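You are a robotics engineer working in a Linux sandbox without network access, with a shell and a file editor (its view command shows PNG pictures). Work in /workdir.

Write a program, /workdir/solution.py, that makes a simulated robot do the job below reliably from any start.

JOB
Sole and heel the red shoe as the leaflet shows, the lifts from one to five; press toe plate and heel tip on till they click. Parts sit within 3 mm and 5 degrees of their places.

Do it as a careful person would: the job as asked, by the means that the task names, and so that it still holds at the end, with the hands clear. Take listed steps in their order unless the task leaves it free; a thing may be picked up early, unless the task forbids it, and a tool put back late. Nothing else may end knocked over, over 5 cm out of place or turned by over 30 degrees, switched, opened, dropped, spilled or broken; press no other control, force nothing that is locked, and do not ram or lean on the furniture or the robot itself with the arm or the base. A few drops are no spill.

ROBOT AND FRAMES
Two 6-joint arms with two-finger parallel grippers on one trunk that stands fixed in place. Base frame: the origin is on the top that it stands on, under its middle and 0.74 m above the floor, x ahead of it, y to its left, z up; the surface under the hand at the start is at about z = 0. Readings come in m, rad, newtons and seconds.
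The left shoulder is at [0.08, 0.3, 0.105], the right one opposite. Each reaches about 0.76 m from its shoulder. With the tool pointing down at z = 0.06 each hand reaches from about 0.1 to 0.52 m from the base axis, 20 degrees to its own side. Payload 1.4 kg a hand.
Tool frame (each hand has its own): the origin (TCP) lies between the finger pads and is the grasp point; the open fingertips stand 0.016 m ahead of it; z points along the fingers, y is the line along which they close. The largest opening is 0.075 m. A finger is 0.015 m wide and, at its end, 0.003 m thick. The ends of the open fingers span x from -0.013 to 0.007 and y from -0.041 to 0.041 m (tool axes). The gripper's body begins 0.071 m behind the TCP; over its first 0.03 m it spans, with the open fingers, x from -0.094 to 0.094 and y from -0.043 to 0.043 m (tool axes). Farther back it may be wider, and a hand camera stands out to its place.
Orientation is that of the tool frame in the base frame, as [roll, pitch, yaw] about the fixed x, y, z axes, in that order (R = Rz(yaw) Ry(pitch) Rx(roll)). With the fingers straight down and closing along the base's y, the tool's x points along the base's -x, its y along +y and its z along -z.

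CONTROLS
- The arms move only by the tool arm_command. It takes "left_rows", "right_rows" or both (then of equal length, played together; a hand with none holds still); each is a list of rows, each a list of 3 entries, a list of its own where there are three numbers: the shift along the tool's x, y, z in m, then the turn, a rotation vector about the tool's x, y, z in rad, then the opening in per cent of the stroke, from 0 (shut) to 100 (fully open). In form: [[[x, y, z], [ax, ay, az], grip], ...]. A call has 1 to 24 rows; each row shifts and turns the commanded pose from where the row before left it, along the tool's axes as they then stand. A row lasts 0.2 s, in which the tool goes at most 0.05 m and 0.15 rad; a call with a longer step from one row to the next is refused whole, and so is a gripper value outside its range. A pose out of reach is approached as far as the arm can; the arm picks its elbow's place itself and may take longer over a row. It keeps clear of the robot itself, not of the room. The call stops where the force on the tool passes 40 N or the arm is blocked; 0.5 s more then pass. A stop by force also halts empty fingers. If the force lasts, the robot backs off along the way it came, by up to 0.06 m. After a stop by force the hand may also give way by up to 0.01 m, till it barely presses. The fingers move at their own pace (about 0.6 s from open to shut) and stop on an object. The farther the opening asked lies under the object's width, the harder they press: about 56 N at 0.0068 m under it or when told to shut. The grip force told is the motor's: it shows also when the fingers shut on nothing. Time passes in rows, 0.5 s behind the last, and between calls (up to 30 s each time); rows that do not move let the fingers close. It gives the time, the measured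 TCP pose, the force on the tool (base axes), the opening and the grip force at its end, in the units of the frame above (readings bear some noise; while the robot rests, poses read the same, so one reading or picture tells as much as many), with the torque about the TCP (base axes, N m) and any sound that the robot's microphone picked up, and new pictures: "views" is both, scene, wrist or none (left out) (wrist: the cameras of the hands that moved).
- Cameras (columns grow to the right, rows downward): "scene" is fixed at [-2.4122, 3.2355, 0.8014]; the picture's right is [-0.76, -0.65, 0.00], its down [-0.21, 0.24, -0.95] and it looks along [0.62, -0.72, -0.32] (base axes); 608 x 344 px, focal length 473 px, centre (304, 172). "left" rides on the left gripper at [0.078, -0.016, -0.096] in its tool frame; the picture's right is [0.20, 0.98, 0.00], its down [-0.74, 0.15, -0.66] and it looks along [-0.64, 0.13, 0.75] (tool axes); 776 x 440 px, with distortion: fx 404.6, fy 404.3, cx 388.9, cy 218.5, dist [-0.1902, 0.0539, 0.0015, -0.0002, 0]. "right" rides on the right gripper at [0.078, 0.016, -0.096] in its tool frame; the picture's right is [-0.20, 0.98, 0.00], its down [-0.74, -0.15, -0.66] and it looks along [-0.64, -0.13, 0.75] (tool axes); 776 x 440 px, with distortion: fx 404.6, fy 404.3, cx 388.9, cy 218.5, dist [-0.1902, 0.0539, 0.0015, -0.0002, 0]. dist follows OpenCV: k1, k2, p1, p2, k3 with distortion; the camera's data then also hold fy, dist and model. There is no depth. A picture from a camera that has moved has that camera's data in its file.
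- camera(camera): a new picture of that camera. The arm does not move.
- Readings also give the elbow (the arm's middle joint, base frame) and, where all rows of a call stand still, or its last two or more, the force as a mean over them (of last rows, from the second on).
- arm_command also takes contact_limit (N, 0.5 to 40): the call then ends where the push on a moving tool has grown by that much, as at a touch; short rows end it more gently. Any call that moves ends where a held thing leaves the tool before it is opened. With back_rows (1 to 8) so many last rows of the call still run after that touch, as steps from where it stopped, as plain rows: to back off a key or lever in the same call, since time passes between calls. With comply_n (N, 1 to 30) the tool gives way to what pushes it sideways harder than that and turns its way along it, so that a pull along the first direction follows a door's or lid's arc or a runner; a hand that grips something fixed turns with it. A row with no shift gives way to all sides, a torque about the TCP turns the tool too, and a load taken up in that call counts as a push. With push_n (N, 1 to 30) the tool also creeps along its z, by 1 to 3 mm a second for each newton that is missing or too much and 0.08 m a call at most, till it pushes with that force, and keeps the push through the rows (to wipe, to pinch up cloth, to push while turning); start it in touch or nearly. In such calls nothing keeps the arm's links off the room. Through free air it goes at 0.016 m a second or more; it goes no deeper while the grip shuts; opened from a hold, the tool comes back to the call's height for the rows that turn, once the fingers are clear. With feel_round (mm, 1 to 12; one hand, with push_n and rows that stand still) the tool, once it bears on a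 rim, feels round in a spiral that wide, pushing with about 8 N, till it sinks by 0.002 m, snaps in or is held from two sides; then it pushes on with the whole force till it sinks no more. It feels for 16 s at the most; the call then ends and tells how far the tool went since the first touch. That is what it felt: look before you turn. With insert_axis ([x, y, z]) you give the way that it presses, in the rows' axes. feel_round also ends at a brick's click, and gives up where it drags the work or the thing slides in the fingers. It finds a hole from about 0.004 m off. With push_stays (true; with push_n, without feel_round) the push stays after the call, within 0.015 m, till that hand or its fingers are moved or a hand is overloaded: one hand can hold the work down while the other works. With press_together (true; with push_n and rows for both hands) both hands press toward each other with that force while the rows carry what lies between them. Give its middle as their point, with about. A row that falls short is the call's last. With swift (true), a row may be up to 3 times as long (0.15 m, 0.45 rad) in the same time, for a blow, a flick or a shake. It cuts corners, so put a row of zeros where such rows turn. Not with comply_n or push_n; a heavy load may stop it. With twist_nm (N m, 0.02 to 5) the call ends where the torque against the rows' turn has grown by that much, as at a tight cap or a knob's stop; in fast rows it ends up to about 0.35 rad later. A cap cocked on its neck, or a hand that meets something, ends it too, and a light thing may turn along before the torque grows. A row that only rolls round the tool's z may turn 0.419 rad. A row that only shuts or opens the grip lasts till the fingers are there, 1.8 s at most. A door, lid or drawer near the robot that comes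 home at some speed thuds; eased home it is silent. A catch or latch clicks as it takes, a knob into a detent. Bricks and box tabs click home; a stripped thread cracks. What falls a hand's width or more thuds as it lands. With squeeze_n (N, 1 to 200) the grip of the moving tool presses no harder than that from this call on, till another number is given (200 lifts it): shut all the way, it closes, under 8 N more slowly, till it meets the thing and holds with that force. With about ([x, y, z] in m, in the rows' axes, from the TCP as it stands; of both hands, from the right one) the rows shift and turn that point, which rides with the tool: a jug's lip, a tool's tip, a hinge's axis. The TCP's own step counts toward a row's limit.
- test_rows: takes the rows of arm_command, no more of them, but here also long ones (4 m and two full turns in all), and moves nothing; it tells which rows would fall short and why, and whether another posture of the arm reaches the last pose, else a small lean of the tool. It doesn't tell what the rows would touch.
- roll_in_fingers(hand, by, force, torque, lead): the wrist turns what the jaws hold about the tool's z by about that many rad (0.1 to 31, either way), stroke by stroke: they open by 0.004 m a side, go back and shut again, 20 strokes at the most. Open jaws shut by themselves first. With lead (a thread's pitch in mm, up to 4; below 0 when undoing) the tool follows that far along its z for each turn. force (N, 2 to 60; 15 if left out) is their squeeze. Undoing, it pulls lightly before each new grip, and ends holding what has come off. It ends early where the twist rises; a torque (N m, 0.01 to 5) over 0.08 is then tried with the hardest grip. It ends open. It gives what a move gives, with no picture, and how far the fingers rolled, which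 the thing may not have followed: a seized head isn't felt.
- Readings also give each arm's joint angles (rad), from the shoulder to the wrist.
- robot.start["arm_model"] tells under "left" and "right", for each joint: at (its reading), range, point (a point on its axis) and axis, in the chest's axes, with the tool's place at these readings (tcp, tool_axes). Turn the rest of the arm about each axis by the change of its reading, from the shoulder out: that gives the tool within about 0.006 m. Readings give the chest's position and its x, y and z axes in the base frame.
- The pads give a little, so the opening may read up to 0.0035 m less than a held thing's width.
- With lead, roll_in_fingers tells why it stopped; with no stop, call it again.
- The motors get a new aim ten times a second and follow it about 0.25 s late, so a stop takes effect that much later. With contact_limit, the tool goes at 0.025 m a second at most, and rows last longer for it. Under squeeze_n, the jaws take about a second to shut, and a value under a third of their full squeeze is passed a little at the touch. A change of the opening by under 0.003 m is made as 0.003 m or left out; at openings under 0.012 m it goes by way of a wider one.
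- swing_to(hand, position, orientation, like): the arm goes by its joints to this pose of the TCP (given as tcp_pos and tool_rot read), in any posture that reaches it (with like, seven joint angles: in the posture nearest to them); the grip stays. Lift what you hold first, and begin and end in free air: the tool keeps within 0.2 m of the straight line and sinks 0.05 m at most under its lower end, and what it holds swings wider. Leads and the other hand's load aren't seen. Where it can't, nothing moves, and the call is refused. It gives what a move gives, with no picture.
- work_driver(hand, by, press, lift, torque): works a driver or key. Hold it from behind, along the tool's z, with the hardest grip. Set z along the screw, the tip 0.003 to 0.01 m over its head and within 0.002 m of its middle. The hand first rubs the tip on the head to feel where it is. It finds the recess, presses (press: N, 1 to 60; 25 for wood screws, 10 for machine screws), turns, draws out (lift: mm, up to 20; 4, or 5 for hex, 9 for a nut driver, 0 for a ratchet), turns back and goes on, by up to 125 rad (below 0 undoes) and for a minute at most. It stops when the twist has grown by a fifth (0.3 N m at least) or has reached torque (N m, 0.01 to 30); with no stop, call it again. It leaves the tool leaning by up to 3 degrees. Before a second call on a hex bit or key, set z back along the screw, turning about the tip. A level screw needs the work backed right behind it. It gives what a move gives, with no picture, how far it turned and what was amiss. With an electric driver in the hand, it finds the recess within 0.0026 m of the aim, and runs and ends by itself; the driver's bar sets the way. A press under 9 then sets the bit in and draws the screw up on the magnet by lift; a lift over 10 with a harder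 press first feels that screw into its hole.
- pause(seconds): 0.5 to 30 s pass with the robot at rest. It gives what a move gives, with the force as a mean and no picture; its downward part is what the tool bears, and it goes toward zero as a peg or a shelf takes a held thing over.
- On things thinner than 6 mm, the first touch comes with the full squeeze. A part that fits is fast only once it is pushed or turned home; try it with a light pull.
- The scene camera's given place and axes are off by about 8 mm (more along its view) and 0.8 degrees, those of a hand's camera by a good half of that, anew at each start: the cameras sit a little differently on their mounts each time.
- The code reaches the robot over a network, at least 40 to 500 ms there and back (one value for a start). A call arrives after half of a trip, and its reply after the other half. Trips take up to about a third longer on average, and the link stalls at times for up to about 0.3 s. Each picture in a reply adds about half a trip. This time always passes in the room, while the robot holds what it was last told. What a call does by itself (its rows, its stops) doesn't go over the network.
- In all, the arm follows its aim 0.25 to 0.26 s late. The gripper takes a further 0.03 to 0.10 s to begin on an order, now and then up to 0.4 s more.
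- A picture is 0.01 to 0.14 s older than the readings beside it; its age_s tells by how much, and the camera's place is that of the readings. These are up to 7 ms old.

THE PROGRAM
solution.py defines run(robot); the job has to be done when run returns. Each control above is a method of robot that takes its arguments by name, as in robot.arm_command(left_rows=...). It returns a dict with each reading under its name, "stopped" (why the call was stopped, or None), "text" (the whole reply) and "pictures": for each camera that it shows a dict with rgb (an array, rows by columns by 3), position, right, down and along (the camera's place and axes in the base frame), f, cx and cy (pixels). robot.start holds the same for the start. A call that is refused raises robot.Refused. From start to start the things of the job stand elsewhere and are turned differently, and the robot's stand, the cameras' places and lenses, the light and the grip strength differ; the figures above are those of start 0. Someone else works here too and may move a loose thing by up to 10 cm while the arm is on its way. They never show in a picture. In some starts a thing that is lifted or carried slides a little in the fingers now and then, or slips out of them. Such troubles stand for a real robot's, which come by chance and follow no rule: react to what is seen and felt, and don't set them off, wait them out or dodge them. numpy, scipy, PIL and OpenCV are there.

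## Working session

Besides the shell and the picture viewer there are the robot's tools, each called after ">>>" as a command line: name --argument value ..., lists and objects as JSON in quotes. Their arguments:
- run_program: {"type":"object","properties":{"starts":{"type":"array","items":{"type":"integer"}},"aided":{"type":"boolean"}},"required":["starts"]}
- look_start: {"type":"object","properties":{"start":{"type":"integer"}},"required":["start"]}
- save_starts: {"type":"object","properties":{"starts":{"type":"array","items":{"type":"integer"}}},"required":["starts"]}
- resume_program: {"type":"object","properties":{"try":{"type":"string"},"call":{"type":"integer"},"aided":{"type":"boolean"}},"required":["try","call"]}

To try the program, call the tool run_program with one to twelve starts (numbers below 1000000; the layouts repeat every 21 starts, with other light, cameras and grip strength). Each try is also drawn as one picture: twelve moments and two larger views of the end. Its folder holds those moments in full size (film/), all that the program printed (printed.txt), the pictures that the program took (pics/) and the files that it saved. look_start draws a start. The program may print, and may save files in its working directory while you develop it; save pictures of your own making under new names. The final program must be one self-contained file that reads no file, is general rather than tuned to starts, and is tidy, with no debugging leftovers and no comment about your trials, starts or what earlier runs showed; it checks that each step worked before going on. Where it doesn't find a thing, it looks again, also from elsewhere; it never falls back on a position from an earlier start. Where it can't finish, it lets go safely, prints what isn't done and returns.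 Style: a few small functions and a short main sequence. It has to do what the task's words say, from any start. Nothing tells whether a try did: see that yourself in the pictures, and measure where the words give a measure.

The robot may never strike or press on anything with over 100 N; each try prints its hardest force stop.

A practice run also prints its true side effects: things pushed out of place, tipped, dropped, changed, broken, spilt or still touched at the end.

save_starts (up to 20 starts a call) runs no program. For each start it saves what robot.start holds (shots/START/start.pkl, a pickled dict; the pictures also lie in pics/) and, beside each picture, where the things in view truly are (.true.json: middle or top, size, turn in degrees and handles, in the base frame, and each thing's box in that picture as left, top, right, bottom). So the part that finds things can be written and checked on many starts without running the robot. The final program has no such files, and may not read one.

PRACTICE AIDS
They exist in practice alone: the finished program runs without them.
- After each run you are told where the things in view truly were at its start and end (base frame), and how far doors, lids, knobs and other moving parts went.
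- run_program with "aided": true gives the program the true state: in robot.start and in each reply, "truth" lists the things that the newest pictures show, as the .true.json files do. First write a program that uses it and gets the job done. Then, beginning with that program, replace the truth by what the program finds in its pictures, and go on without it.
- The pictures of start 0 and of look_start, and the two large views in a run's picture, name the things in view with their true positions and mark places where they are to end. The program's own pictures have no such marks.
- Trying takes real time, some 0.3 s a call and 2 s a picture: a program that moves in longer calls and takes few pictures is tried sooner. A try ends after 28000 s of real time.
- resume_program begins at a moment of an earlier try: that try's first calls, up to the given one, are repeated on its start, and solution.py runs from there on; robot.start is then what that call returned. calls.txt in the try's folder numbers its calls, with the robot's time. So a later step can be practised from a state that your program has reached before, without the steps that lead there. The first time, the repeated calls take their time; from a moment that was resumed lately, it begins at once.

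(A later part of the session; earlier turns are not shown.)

>>> run_program --starts '[173,174,175,176,177,178,179,180,181,182,183,184]'

```text
start 173: the program ran to its end; ended at 832 s after 649 calls; force stops 0; side effects: none; picture: runs/089_start173/film.png
truly, at the start (base frame, m): leather sole middle [0.341, 0.355, 0.04], turned -88.0 degrees; leaflet middle [0.547, 0.242, 0.133], turned -89.0 degrees; parts board middle [0.283, 0.353, 0.027], turned -88.0 degrees; parts board middle [0.235, -0.108, 0.01], turned -96.0 degrees
truly, at the end (base frame, m): leather sole middle [0.339, 0.115, 0.139], turned -90.0 degrees; heel lift middle [0.341, 0.2, 0.127], turned -90.0 degrees; heel lift middle [0.341, 0.199, 0.133], turned -90.0 degrees; heel lift middle [0.341, 0.198, 0.139], turned -90.0 degrees; heel lift middle [0.341, 0.198, 0.145], turned -90.0 degrees; heel lift middle [0.341, 0.197, 0.151], turned -90.0 degrees; toe plate middle [0.336, 0.014, 0.16], turned -90.0 degrees; rubber heel tip middle [0.341, 0.196, 0.158], turned -90.0 degrees; parts board middle [0.283, 0.353, 0.027], turned -88.0 degrees; parts board middle [0.235, -0.108, 0.01], turned -96.0 degrees; leaflet middle [0.547, 0.242, 0.133], turned -89.0 degrees

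start 174: the program ran to its end; ended at 925 s after 744 calls; force stops 0; side effects: none; picture: runs/089_start174/film.png
truly, at the start (base frame, m): leather sole middle [0.346, 0.394, 0.04], turned -75.0 degrees; heel lift middle [0.278, -0.15, 0.023], turned -73.0 degrees; heel lift middle [0.169, -0.088, 0.023], turned -73.0 degrees; heel lift middle [0.332, -0.038, 0.023], turned -73.0 degrees; heel lift middle [0.197, -0.177, 0.023], turned -73.0 degrees; heel lift middle [0.251, -0.064, 0.023], turned -73.0 degrees; rubber heel tip middle [0.36, -0.127, 0.023], turned -73.0 degrees; parts board middle [0.289, 0.378, 0.027], turned -75.0 degrees; leaflet middle [0.571, 0.149, 0.133], turned -94.0 degrees; parts board middle [0.265, -0.11, 0.01], turned -73.0 degrees
truly, at the end (base frame, m): leather sole middle [0.339, 0.115, 0.139], turned -90.0 degrees; heel lift middle [0.341, 0.199, 0.127], turned -90.0 degrees; heel lift middle [0.341, 0.198, 0.133], turned -90.0 degrees; heel lift middle [0.341, 0.199, 0.139], turned -89.0 degrees; heel lift middle [0.341, 0.197, 0.145], turned -90.0 degrees; heel lift middle [0.341, 0.197, 0.151], turned -90.0 degrees; toe plate middle [0.336, 0.014, 0.16], turned -90.0 degrees; rubber heel tip middle [0.341, 0.196, 0.158], turned -90.0 degrees; parts board middle [0.289, 0.378, 0.027], turned -75.0 degrees; parts board middle [0.265, -0.11, 0.01], turned -73.0 degrees; leaflet middle [0.571, 0.149, 0.133], turned -94.0 degrees
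The lift 2 is not where it was.

start 175: the program ran to its end; ended at 790 s after 598 calls; force stops 0; side effects: none; picture: runs/089_start175/film.png
truly, at the start (base frame, m): leather sole middle [0.372, 0.407, 0.04], turned -93.0 degrees; leaflet middle [0.562, 0.273, 0.133], turned -89.0 degrees; parts board middle [0.313, 0.41, 0.027], turned -93.0 degrees; parts board middle [0.21, -0.084, 0.01], turned -84.0 degrees
truly, at the end (base frame, m): leather sole middle [0.289, 0.115, 0.139], turned -90.0 degrees; heel lift middle [0.291, 0.2, 0.127], turned -90.0 degrees; heel lift middle [0.291, 0.199, 0.133], turned -90.0 degrees; heel lift middle [0.291, 0.198, 0.139], turned -90.0 degrees; heel lift middle [0.291, 0.198, 0.145], turned -90.0 degrees; heel lift middle [0.291, 0.197, 0.151], turned -90.0 degrees; toe plate middle [0.286, 0.014, 0.16], turned -90.0 degrees; rubber heel tip middle [0.291, 0.196, 0.158], turned -90.0 degrees; parts board middle [0.313, 0.41, 0.027], turned -93.0 degrees; parts board middle [0.21, -0.084, 0.01], turned -84.0 degrees; leaflet middle [0.562, 0.273, 0.133], turned -89.0 degrees

start 176: the program ran to its end; ended at 856 s after 669 calls; force stops 0; side effects: none; picture: runs/089_start176/film.png
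truly, at the start (base frame, m): shank middle [0.316, 0.48, 0.039], turned -95.0 degrees; cork filler middle [0.308, 0.374, 0.022], turned -95.0 degrees; leather sole middle [0.42, 0.419, 0.04], turned -95.0 degrees; heel lift middle [0.36, -0.153, 0.023], turned -78.0 degrees; heel lift middle [0.258, -0.081, 0.023], turned -78.0 degrees; heel lift middle [0.425, -0.047, 0.023], turned -78.0 degrees; heel lift middle [0.277, -0.172, 0.023], turned -78.0 degrees; heel lift middle [0.342, -0.065, 0.023], turned -78.0 degrees; rubber heel tip middle [0.444, -0.139, 0.023], turned -78.0 degrees; parts board middle [0.361, 0.424, 0.027], turned -95.0 degrees; leaflet middle [0.61, 0.225, 0.133], turned -88.0 degrees; parts board middle [0.351, -0.112, 0.01], turned -78.0 degrees
truly, at the end (base frame, m): leather sole middle [0.339, 0.115, 0.139], turned -90.0 degrees; heel lift middle [0.341, 0.199, 0.127], turned -90.0 degrees; heel lift middle [0.341, 0.199, 0.133], turned -90.0 degrees; heel lift middle [0.341, 0.199, 0.139], turned -90.0 degrees; heel lift middle [0.341, 0.198, 0.145], turned -90.0 degrees; heel lift middle [0.341, 0.197, 0.151], turned -90.0 degrees; toe plate middle [0.336, 0.014, 0.16], turned -90.0 degrees; rubber heel tip middle [0.341, 0.196, 0.158], turned -90.0 degrees; parts board middle [0.361, 0.424, 0.027], turned -95.0 degrees; parts board middle [0.351, -0.112, 0.01], turned -78.0 degrees; leaflet middle [0.61, 0.225, 0.133], turned -88.0 degrees

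start 177: the program ran to its end; ended at 1445 s after 1069 calls; force stops 0; side effects: none; picture: runs/089_start177/film.png
truly, at the start (base frame, m): shank middle [0.328, 0.467, 0.039], turned -95.0 degrees; cork filler middle [0.319, 0.361, 0.022], turned -95.0 degrees; leather sole middle [0.432, 0.405, 0.04], turned -95.0 degrees; heel lift middle [0.368, -0.203, 0.023], turned -75.0 degrees; heel lift middle [0.262, -0.137, 0.023], turned -75.0 degrees; heel lift middle [0.426, -0.093, 0.023], turned -75.0 degrees; heel lift middle [0.286, -0.227, 0.023], turned -75.0 degrees; heel lift middle [0.344, -0.116, 0.023], turned -75.0 degrees; toe plate middle [0.313, 0.301, 0.022], turned -95.0 degrees; rubber heel tip middle [0.451, -0.184, 0.023], turned -75.0 degrees; parts board middle [0.373, 0.41, 0.027], turned -95.0 degrees; parts board middle [0.357, -0.163, 0.01], turned -75.0 degrees; leaflet middle [0.62, 0.254, 0.133], turned -90.0 degrees
truly, at the end (base frame, m): leather sole middle [0.339, 0.115, 0.139], turned -90.0 degrees; heel lift middle [0.341, 0.199, 0.127], turned -90.0 degrees; heel lift middle [0.341, 0.198, 0.133], turned -90.0 degrees; heel lift middle [0.341, 0.198, 0.139], turned -90.0 degrees; heel lift middle [0.341, 0.198, 0.145], turned -90.0 degrees; heel lift middle [0.341, 0.197, 0.151], turned -90.0 degrees; toe plate middle [0.336, 0.014, 0.16], turned -90.0 degrees; rubber heel tip middle [0.341, 0.196, 0.158], turned -90.0 degrees; parts board middle [0.373, 0.41, 0.027], turned -95.0 degrees; parts board middle [0.357, -0.163, 0.01], turned -75.0 degrees; leaflet middle [0.62, 0.254, 0.133], turned -90.0 degrees
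The shank slipped from the fingers.
The toe plate slipped from the fingers.
The toe plate slipped from the fingers.
The lift 2 slipped from the fingers.
The heel tip slipped from the fingers.
The heel tip is not where it was.

start 178: the program ran to its end; ended at 854 s after 706 calls; force stops 0; side effects: none; picture: runs/089_start178/film.png
truly, at the start (base frame, m): cork filler middle [0.223, 0.303, 0.022], turned -89.0 degrees; leather sole middle [0.33, 0.358, 0.04], turned -89.0 degrees; heel lift middle [0.165, -0.1, 0.023], turned -98.0 degrees; heel lift middle [0.152, -0.193, 0.023], turned -98.0 degrees; heel lift middle [0.249, -0.113, 0.023], turned -98.0 degrees; rubber heel tip middle [0.321, -0.216, 0.023], turned -98.0 degrees; parts board middle [0.271, 0.358, 0.027], turned -89.0 degrees; leaflet middle [0.563, 0.151, 0.133], turned -89.0 degrees; parts board middle [0.242, -0.161, 0.01], turned -98.0 degrees
truly, at the end (base frame, m): leather sole middle [0.289, 0.115, 0.139], turned -90.0 degrees; heel lift middle [0.291, 0.2, 0.127], turned -90.0 degrees; heel lift middle [0.291, 0.199, 0.133], turned -90.0 degrees; heel lift middle [0.291, 0.198, 0.139], turned -90.0 degrees; heel lift middle [0.291, 0.198, 0.145], turned -90.0 degrees; heel lift middle [0.291, 0.197, 0.151], turned -90.0 degrees; toe plate middle [0.286, 0.014, 0.16], turned -90.0 degrees; rubber heel tip middle [0.291, 0.196, 0.158], turned -90.0 degrees; parts board middle [0.271, 0.358, 0.027], turned -89.0 degrees; parts board middle [0.242, -0.161, 0.01], turned -98.0 degrees; leaflet middle [0.563, 0.151, 0.133], turned -89.0 degrees
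The toe plate slipped from the fingers.

start 179: the program ran to its end; ended at 857 s after 603 calls; force stops 0; side effects: none; picture: runs/089_start179/film.png
truly, at the start (base frame, m): cork filler middle [0.286, 0.353, 0.022], turned -82.0 degrees; leather sole middle [0.385, 0.421, 0.04], turned -82.0 degrees; heel lift middle [0.234, -0.179, 0.023], turned -101.0 degrees; heel lift middle [0.168, -0.073, 0.023], turned -101.0 degrees; heel lift middle [0.335, -0.107, 0.023], turned -101.0 degrees; heel lift middle [0.15, -0.165, 0.023], turned -101.0 degrees; heel lift middle [0.251, -0.092, 0.023], turned -101.0 degrees; toe plate middle [0.294, 0.293, 0.022], turned -82.0 degrees; rubber heel tip middle [0.317, -0.199, 0.023], turned -101.0 degrees; parts board middle [0.326, 0.413, 0.027], turned -82.0 degrees; leaflet middle [0.609, 0.173, 0.133], turned -90.0 degrees; parts board middle [0.242, -0.139, 0.01], turned -101.0 degrees
truly, at the end (base frame, m): leather sole middle [0.339, 0.115, 0.139], turned -90.0 degrees; heel lift middle [0.341, 0.2, 0.127], turned -89.0 degrees; heel lift middle [0.341, 0.199, 0.133], turned -90.0 degrees; heel lift middle [0.341, 0.198, 0.139], turned -90.0 degrees; heel lift middle [0.341, 0.198, 0.145], turned -90.0 degrees; heel lift middle [0.341, 0.197, 0.151], turned -90.0 degrees; toe plate middle [0.336, 0.014, 0.16], turned -90.0 degrees; rubber heel tip middle [0.341, 0.196, 0.158], turned -90.0 degrees; parts board middle [0.326, 0.413, 0.027], turned -82.0 degrees; parts board middle [0.242, -0.139, 0.01], turned -101.0 degrees; leaflet middle [0.609, 0.173, 0.133], turned -90.0 degrees

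start 180: the program ran to its end; ended at 939 s after 690 calls; force stops 0; side effects: none; picture: runs/089_start180/film.png
truly, at the start (base frame, m): leather sole middle [0.342, 0.417, 0.04], turned -100.0 degrees; heel lift middle [0.436, -0.186, 0.023], turned -72.0 degrees; heel lift middle [0.328, -0.125, 0.023], turned -72.0 degrees; heel lift middle [0.49, -0.074, 0.023], turned -72.0 degrees; heel lift middle [0.356, -0.214, 0.023], turned -72.0 degrees; heel lift middle [0.409, -0.101, 0.023], turned -72.0 degrees; rubber heel tip middle [0.518, -0.164, 0.023], turned -72.0 degrees; leaflet middle [0.558, 0.222, 0.133], turned -96.0 degrees; parts board middle [0.284, 0.427, 0.027], turned -100.0 degrees; parts board middle [0.424, -0.147, 0.01], turned -72.0 degrees
truly, at the end (base frame, m): leather sole middle [0.339, 0.115, 0.139], turned -90.0 degrees; heel lift middle [0.341, 0.2, 0.127], turned -90.0 degrees; heel lift middle [0.341, 0.199, 0.133], turned -90.0 degrees; heel lift middle [0.341, 0.198, 0.139], turned -90.0 degrees; heel lift middle [0.341, 0.198, 0.145], turned -90.0 degrees; heel lift middle [0.341, 0.197, 0.151], turned -90.0 degrees; toe plate middle [0.336, 0.014, 0.16], turned -90.0 degrees; rubber heel tip middle [0.341, 0.196, 0.158], turned -90.0 degrees; parts board middle [0.284, 0.427, 0.027], turned -100.0 degrees; parts board middle [0.424, -0.147, 0.01], turned -72.0 degrees; leaflet middle [0.558, 0.222, 0.133], turned -96.0 degrees

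start 181: the program ran to its end; ended at 1050 s after 665 calls; force stops 0; side effects: none; picture: runs/089_start181/film.png
truly, at the start (base frame, m): leather sole middle [0.384, 0.41, 0.04], turned -62.0 degrees; toe plate middle [0.344, 0.259, 0.022], turned -62.0 degrees; parts board middle [0.332, 0.382, 0.027], turned -62.0 degrees; leaflet middle [0.622, 0.236, 0.133], turned -88.0 degrees; parts board middle [0.229, -0.153, 0.01], turned -92.0 degrees
truly, at the end (base frame, m): leather sole middle [0.339, 0.115, 0.139], turned -90.0 degrees; heel lift middle [0.341, 0.2, 0.127], turned -90.0 degrees; heel lift middle [0.341, 0.199, 0.133], turned -90.0 degrees; heel lift middle [0.341, 0.199, 0.139], turned -90.0 degrees; heel lift middle [0.341, 0.198, 0.145], turned -90.0 degrees; heel lift middle [0.341, 0.197, 0.151], turned -89.0 degrees; toe plate middle [0.336, 0.014, 0.16], turned -90.0 degrees; rubber heel tip middle [0.341, 0.196, 0.158], turned -90.0 degrees; parts board middle [0.332, 0.382, 0.027], turned -62.0 degrees; parts board middle [0.229, -0.153, 0.01], turned -92.0 degrees; leaflet middle [0.622, 0.236, 0.133], turned -88.0 degrees

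start 182: the program ran to its end; ended at 910 s after 608 calls; force stops 0; side effects: none; picture: runs/089_start182/film.png
truly, at the start (base frame, m): leather sole middle [0.385, 0.402, 0.04], turned -69.0 degrees; heel lift middle [0.368, -0.198, 0.023], turned -101.0 degrees; heel lift middle [0.469, -0.125, 0.023], turned -101.0 degrees; heel lift middle [0.385, -0.11, 0.023], turned -101.0 degrees; rubber heel tip middle [0.451, -0.217, 0.023], turned -101.0 degrees; parts board middle [0.33, 0.381, 0.027], turned -69.0 degrees; parts board middle [0.376, -0.157, 0.01], turned -101.0 degrees; leaflet middle [0.614, 0.186, 0.133], turned -88.0 degrees
truly, at the end (base frame, m): leather sole middle [0.339, 0.115, 0.139], turned -90.0 degrees; heel lift middle [0.341, 0.2, 0.127], turned -90.0 degrees; heel lift middle [0.341, 0.199, 0.133], turned -90.0 degrees; heel lift middle [0.341, 0.198, 0.139], turned -90.0 degrees; heel lift middle [0.341, 0.198, 0.145], turned -90.0 degrees; heel lift middle [0.341, 0.197, 0.151], turned -90.0 degrees; toe plate middle [0.336, 0.014, 0.16], turned -90.0 degrees; rubber heel tip middle [0.341, 0.196, 0.158], turned -90.0 degrees; parts board middle [0.33, 0.381, 0.027], turned -69.0 degrees; parts board middle [0.376, -0.157, 0.01], turned -101.0 degrees; leaflet middle [0.614, 0.186, 0.133], turned -88.0 degrees

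start 183: the program ran to its end; ended at 950 s after 678 calls; force stops 0; side effects: none; picture: runs/089_start183/film.png
truly, at the start (base frame, m): cork filler middle [0.251, 0.295, 0.022], turned -83.0 degrees; leather sole middle [0.351, 0.362, 0.04], turned -83.0 degrees; heel lift middle [0.28, -0.045, 0.023], turned -101.0 degrees; heel lift middle [0.447, -0.077, 0.023], turned -101.0 degrees; heel lift middle [0.263, -0.137, 0.023], turned -101.0 degrees; heel lift middle [0.363, -0.063, 0.023], turned -101.0 degrees; rubber heel tip middle [0.43, -0.169, 0.023], turned -101.0 degrees; parts board middle [0.293, 0.355, 0.027], turned -83.0 degrees; leaflet middle [0.564, 0.243, 0.133], turned -83.0 degrees; parts board middle [0.354, -0.11, 0.01], turned -101.0 degrees
truly, at the end (base frame, m): leather sole middle [0.339, 0.115, 0.139], turned -90.0 degrees; heel lift middle [0.341, 0.2, 0.127], turned -90.0 degrees; heel lift middle [0.341, 0.199, 0.133], turned -90.0 degrees; heel lift middle [0.341, 0.198, 0.139], turned -90.0 degrees; heel lift middle [0.341, 0.198, 0.145], turned -90.0 degrees; heel lift middle [0.341, 0.197, 0.151], turned -90.0 degrees; toe plate middle [0.336, 0.014, 0.16], turned -90.0 degrees; rubber heel tip middle [0.341, 0.196, 0.158], turned -90.0 degrees; parts board middle [0.293, 0.355, 0.027], turned -83.0 degrees; parts board middle [0.354, -0.11, 0.01], turned -101.0 degrees; leaflet middle [0.564, 0.243, 0.133], turned -83.0 degrees

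start 184: the program ran to its end; ended at 733 s after 619 calls; force stops 0; side effects: none; picture: runs/089_start184/film.png
truly, at the start (base frame, m): shank middle [0.309, 0.46, 0.039], turned -79.0 degrees; cork filler middle [0.331, 0.356, 0.022], turned -79.0 degrees; leather sole middle [0.426, 0.43, 0.04], turned -79.0 degrees; heel lift middle [0.201, -0.048, 0.023], turned -110.0 degrees; heel lift middle [0.17, -0.136, 0.023], turned -110.0 degrees; heel lift middle [0.28, -0.078, 0.023], turned -110.0 degrees; toe plate middle [0.342, 0.297, 0.022], turned -79.0 degrees; rubber heel tip middle [0.329, -0.194, 0.023], turned -110.0 degrees; parts board middle [0.368, 0.418, 0.027], turned -79.0 degrees; leaflet middle [0.625, 0.188, 0.133], turned -89.0 degrees; parts board middle [0.264, -0.123, 0.01], turned -110.0 degrees
truly, at the end (base frame, m): leather sole middle [0.339, 0.115, 0.139], turned -90.0 degrees; heel lift middle [0.341, 0.199, 0.127], turned -90.0 degrees; heel lift middle [0.341, 0.199, 0.133], turned -90.0 degrees; heel lift middle [0.341, 0.198, 0.139], turned -90.0 degrees; heel lift middle [0.341, 0.198, 0.145], turned -90.0 degrees; heel lift middle [0.341, 0.197, 0.151], turned -88.0 degrees; toe plate middle [0.336, 0.014, 0.16], turned -90.0 degrees; rubber heel tip middle [0.341, 0.196, 0.158], turned -90.0 degrees; parts board middle [0.368, 0.418, 0.027], turned -79.0 degrees; parts board middle [0.264, -0.123, 0.01], turned -110.0 degrees
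```

```bash
cd /workdir && cmp solution.py solution_v4.py && echo same && python verify2.py tmp/v1.png 089_start17{3,4,5,6,7,8} && python verify2.py tmp/v2.png 089_start179 089_start18{0,1,2,3,4} && ls -la tmp/v1.png tmp/v2.png
```

```text
same
-rw-r--r-- 1 agent agent 3099022 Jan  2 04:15 tmp/v1.png
-rw-r--r-- 1 agent agent 2978017 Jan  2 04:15 tmp/v2.png
```

View /workdir/tmp/v1.png

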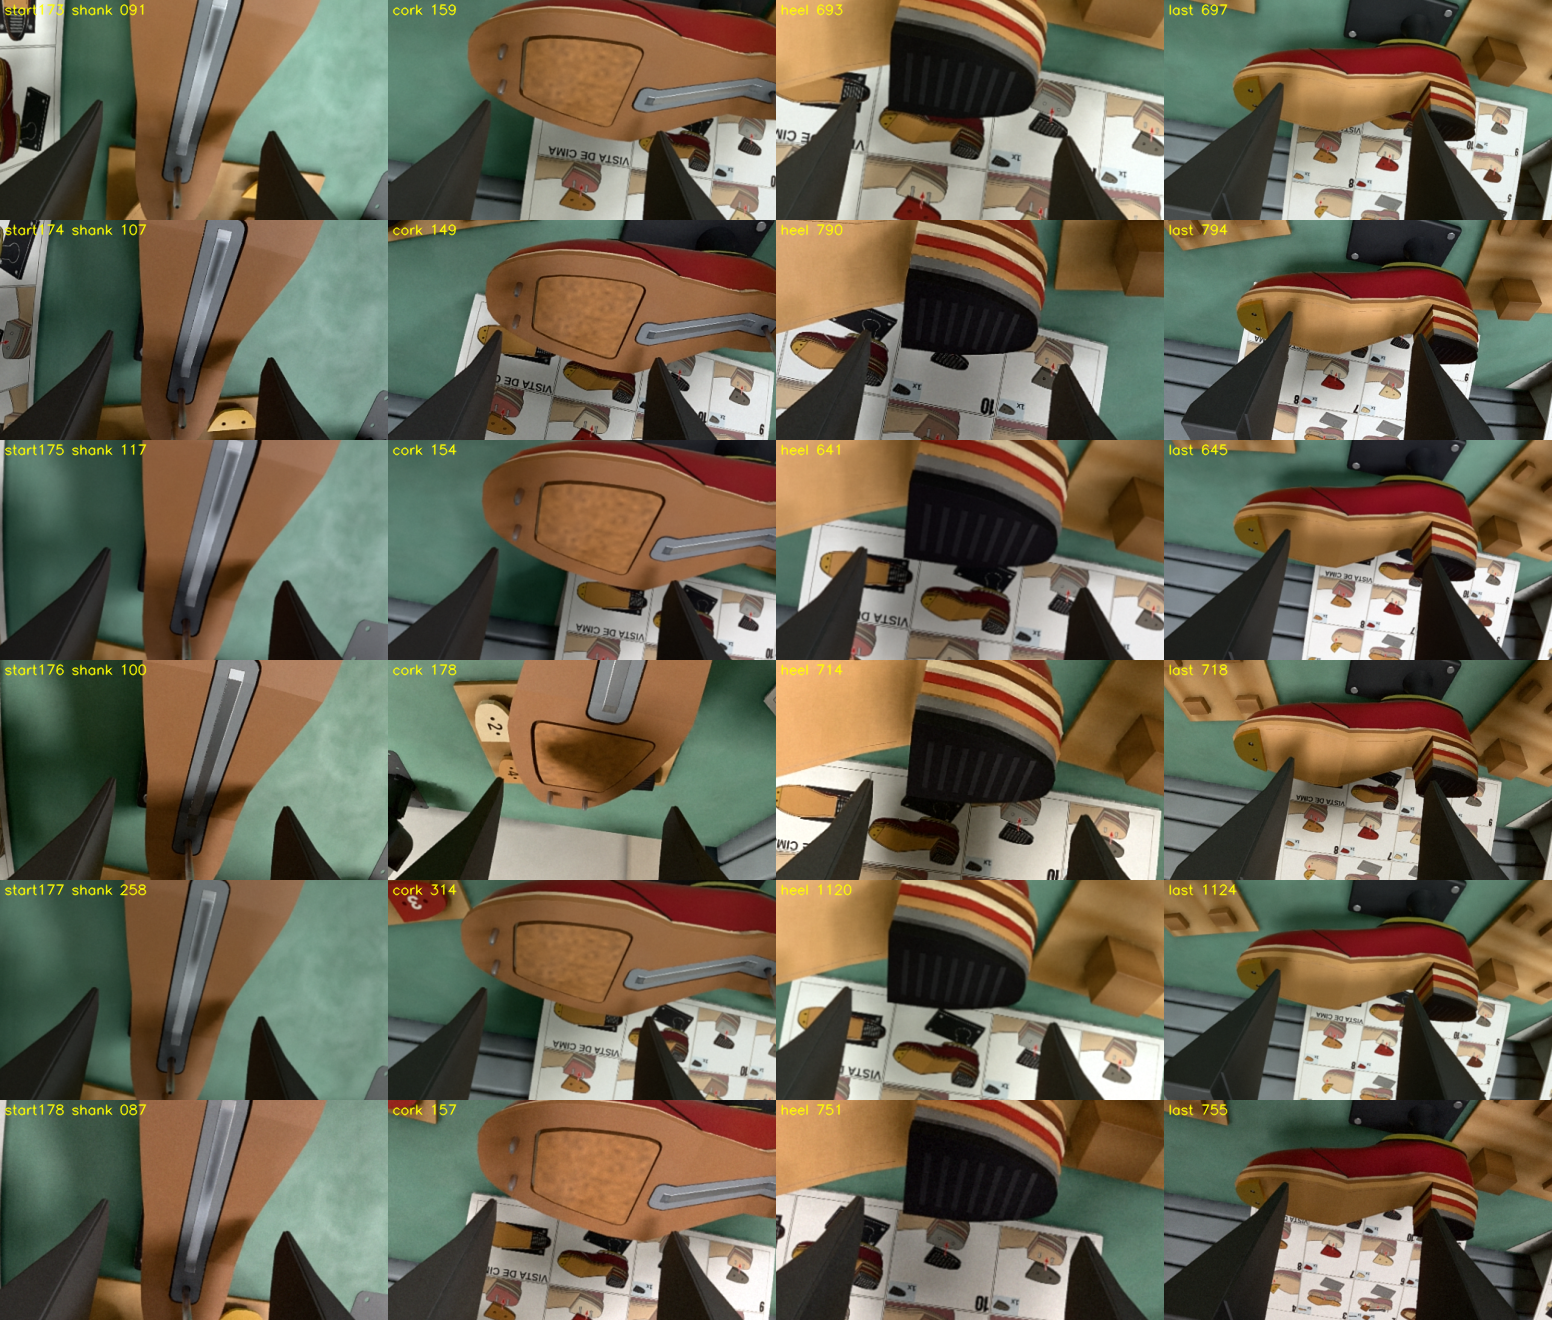

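View /workdir/tmp/v2.png

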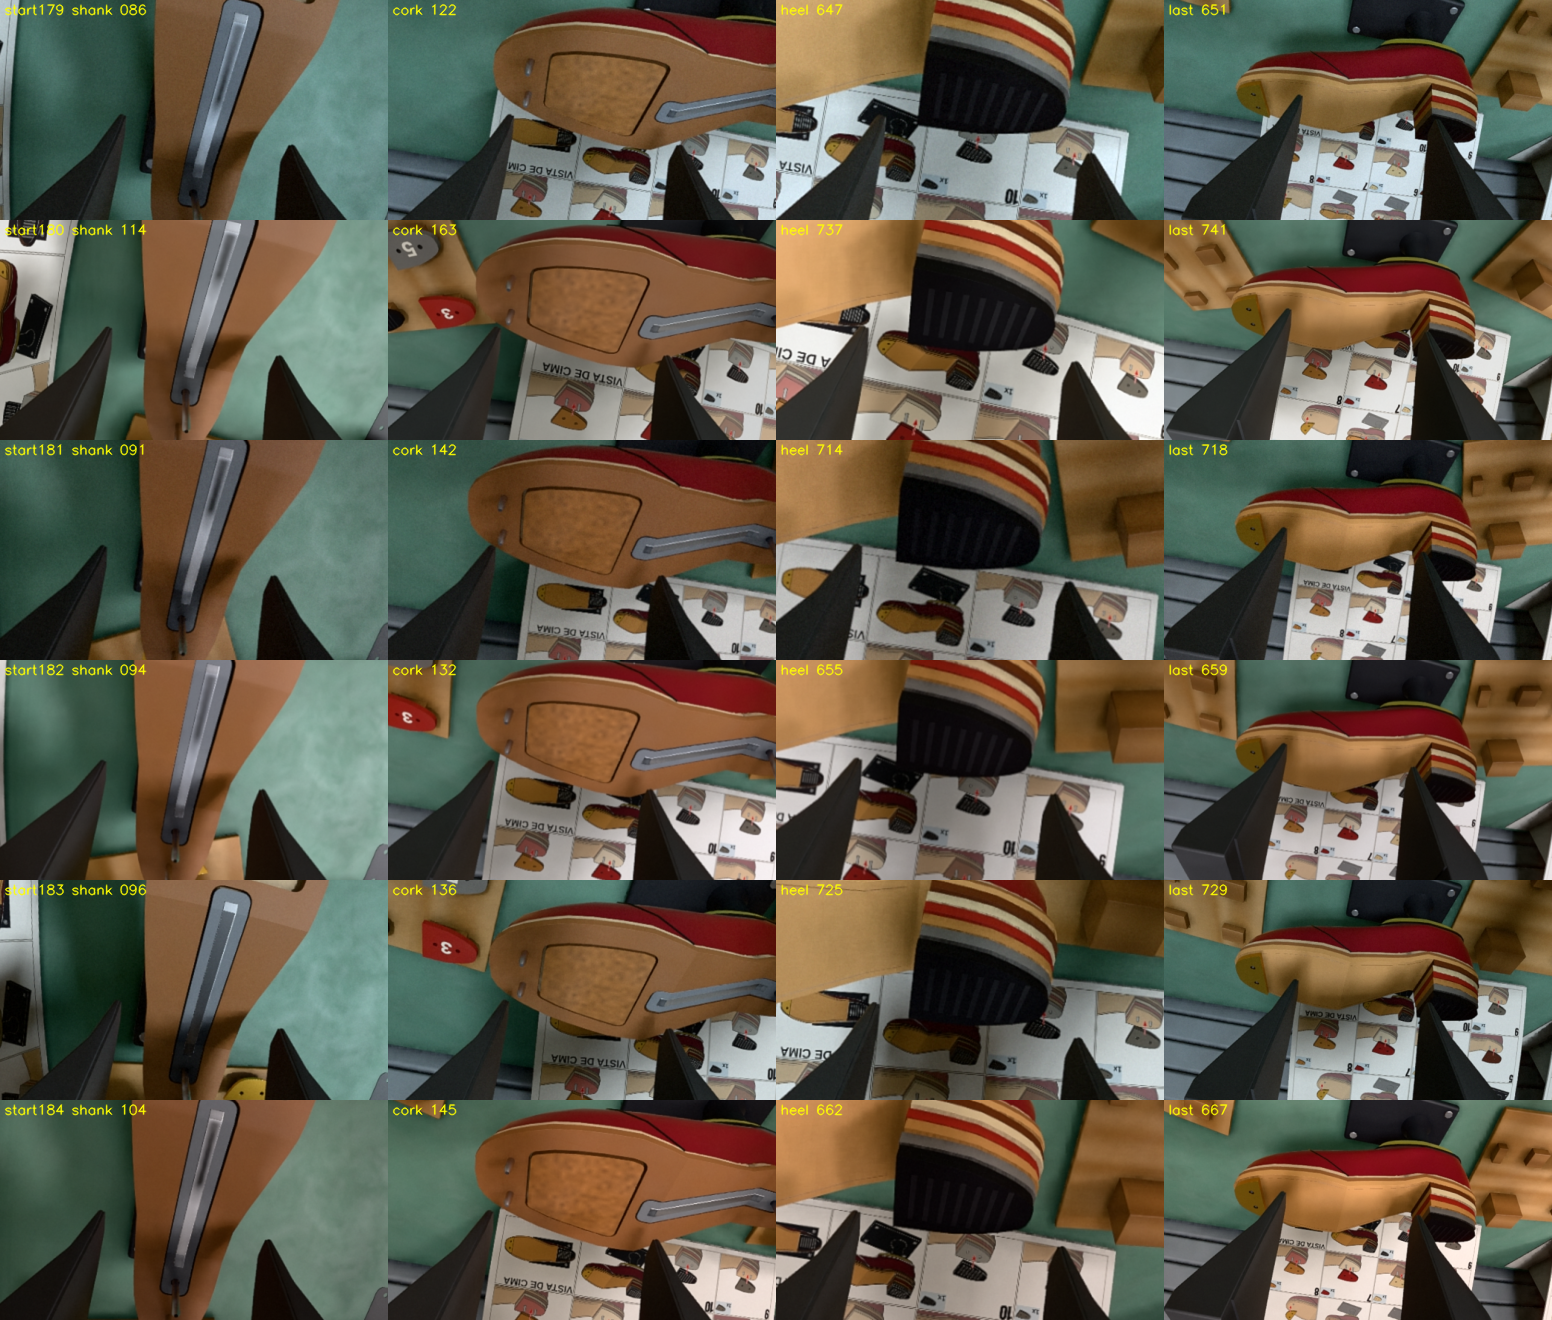

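```bash
cd /workdir && cat verify2.py; ls
```

```text
# python verify.py out.png RUN...: close-ups of shank+cork (before the sole), toe plate (last seen) and heel (end)
import sys,glob,json,cv2,numpy as np
def load(run):
    P=[]
    for f in sorted(glob.glob(f'runs/{run}/pics/*_left.json'),key=lambda f:int(f.split('/')[-1].split('_')[0])):
        j=json.load(open(f));j=j.get('camera',j) if isinstance(j.get('camera'),dict) else j
        R=np.array([j['right'],j['down'],j['along']]).T;c=np.array(j['position'])
        Rt=np.array([[.2,.98,0],[-.74,.15,-.66],[-.64,.13,.75]]).T
        tcp=c-R@Rt.T@np.array([.078,-.016,-.096])
        P.append((f[:-5]+'.png',R,c,tcp))
    return P
def uv(p,X):
    x=p[1].T@(X-p[2]);return np.array([388,220])+400*x[:2]/x[2],x[2]
def crop(p,text,centre=None,w=776):
    im=cv2.imread(p[0]);h=int(w*440/776)
    if centre is not None:
        x=int(np.clip(centre[0]-w/2,0,776-w));y=int(np.clip(centre[1]-h/2,0,440-h));im=im[y:y+h,x:x+w]
    im=cv2.resize(im,(388,220),interpolation=cv2.INTER_AREA)
    cv2.putText(im,text+' '+p[0].split('/')[-1][:-9],(4,14),0,.45,(0,255,255),1,cv2.LINE_AA);return im
rows=[]
for run in sys.argv[2:]:
    P=load(run);last=P[-1];end=[p for p in P[:-1] if np.linalg.norm(p[3][:2]-(.315,.197))<.045 and .15<p[3][2]<.23][-1];P=P[:[p[0] for p in P].index(end[0])+1];heel=end[3]
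    def near(p,X,r): return np.linalg.norm((p[3]-X)[:2])<r and p[3][2]>.125
    toeX=heel+np.array([-.005,-.185,0]);corkX=heel+np.array([-.003,-.146,0]);shankX=heel+np.array([0,-.05,0])
    t=[i for i,p in enumerate(P) if near(p,toeX,.022)][-1]
    c=[i for i,p in enumerate(P[:t]) if near(p,corkX,.02) and p[3][2]<.215][-1]
    s0=[i for i,p in enumerate(P[:c]) if near(p,shankX,.025) and p[3][2]<.19]
    s=s0[-1]
    rows.append(np.hstack([crop(P[s],run[4:]+' shank',(388,150),520),crop(P[c],'cork',(388,150),520),crop(end,'heel',(388,150),420),crop(last,'last',(388,150),640)]))
cv2.imwrite(sys.argv[1],np.vstack(rows))
base.py
build.sh
bun.py
c.py
collect.py
cr.py
crop.py
ed.py
ex1.py
ex10.py
ex11.py
ex12.py
ex13.py
ex14.py
ex15.py
ex16.py
ex17.py
ex18.py
ex19.py
ex2.py
ex20.py
ex21.py
ex22.py
ex23.py
ex3.py
ex4.py
ex5.py
ex6.py
ex7.py
ex8.py
ex9.py
feas.py
fing.py
fitkin.py
fr.py
fr2.py
fr3.py
gauge.py
geo.py
kfit.py
kin.py
lib.py
log.txt
lost.py
mba.py
mba0.py
mkchk.py
mkset.py
models.py
mont.py
moved.py
new.py
odd.sh
old_src
old_src10
old_src11
old_src12
old_src13
old_src14
old_src2
old_src3
old_src4
old_src5
old_src6
old_src7
old_src8
old_src9
ortho.py
pics
plot.py
r22.sh
replay.py
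res.sh
res13.sh
resm.sh
runl.sh
runs
sfm.py
shots
show.py
solution.py
solution_v1.py
solution_v2.py
solution_v3.py
solution_v4.py
src
st.py
start0
t1.py
t2.py
t3.py
t4.py
t5.py
t6.py
t7.py
t8.py
t9.py
t_arm.py
t_berth.py
t_calls.py
t_chk.py
t_clk.py
t_dark.py
t_dbg.py
t_dead.py
t_dead2.py
t_fing.py
t_flip.py
t_gap.py
t_grip.py
t_hand.py
t_hard.py
t_link.py
t_link2.py
t_link3.py
t_lost.py
t_moved.py
t_near.py
t_plan.py
t_prof.py
t_reach.py
t_read.py
t_rk.py
t_see.py
t_see2.py
t_see3.py
t_shoe.py
t_side.py
t_side2.py
t_slip.py
t_slip2.py
t_spot.py
t_spot2.py
t_stat.py
t_stat2.py
t_std.py
t_surv.py
t_tips.py
t_top.py
t_tq.py
t_twin.py
t_way.py
t_world.py
tmp
trail.py
verify.py
verify2.py
```

```bash
cd /workdir && for d in runs/088_start* runs/089_start*; do echo "== $(basename $d): $(tr '\n' '|' < $d/printed.txt | cut -c1-420)"; done; python -m py_compile solution.py && echo compiles; grep -nE "open\(|pickle|imread|imwrite|truth|np\.load" solution.py | head
```

```text
== 088_start161: The sole slipped from the fingers.|The toe plate is not where it was.|
== 088_start162: The lift 5 is not where it was.|
== 088_start163: The heel tip slipped from the fingers.|The heel tip is not where it was.|
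== 088_start164: 
== 088_start165: 
== 088_start166: 
== 088_start167: The toe plate slipped from the fingers.|The heel tip slipped from the fingers.|
== 088_start168: 
== 088_start169: 
== 088_start170: The heel tip is not where it was.|
== 088_start171: 
== 088_start172: The toe plate slipped from the fingers.|
== 089_start173: 
== 089_start174: The lift 2 is not where it was.|
== 089_start175: 
== 089_start176: 
== 089_start177: The shank slipped from the fingers.|The toe plate slipped from the fingers.|The toe plate slipped from the fingers.|The lift 2 slipped from the fingers.|The heel tip slipped from the fingers.|The heel tip is not where it was.|
== 089_start178: The toe plate slipped from the fingers.|
== 089_start179: 
== 089_start180: 
== 089_start181: 
== 089_start182: 
== 089_start183: 
== 089_start184: 
compiles
800:    def open(self, width, **options):
1335:    arm.open(0.075 if wide else opening)
1349:            arm.open(opening)
1358:    arm.open(0, squeeze_n=10 if part.black else 200)
1383:    arm.open(arm.width + 8 * MM)
1385:    arm.open(0.075)
1461:    arm.open(0, squeeze_n=10)
1475:    arm.open(0.075)
1562:        taker.open(0.075)
1566:    giver.open(0.075)
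```

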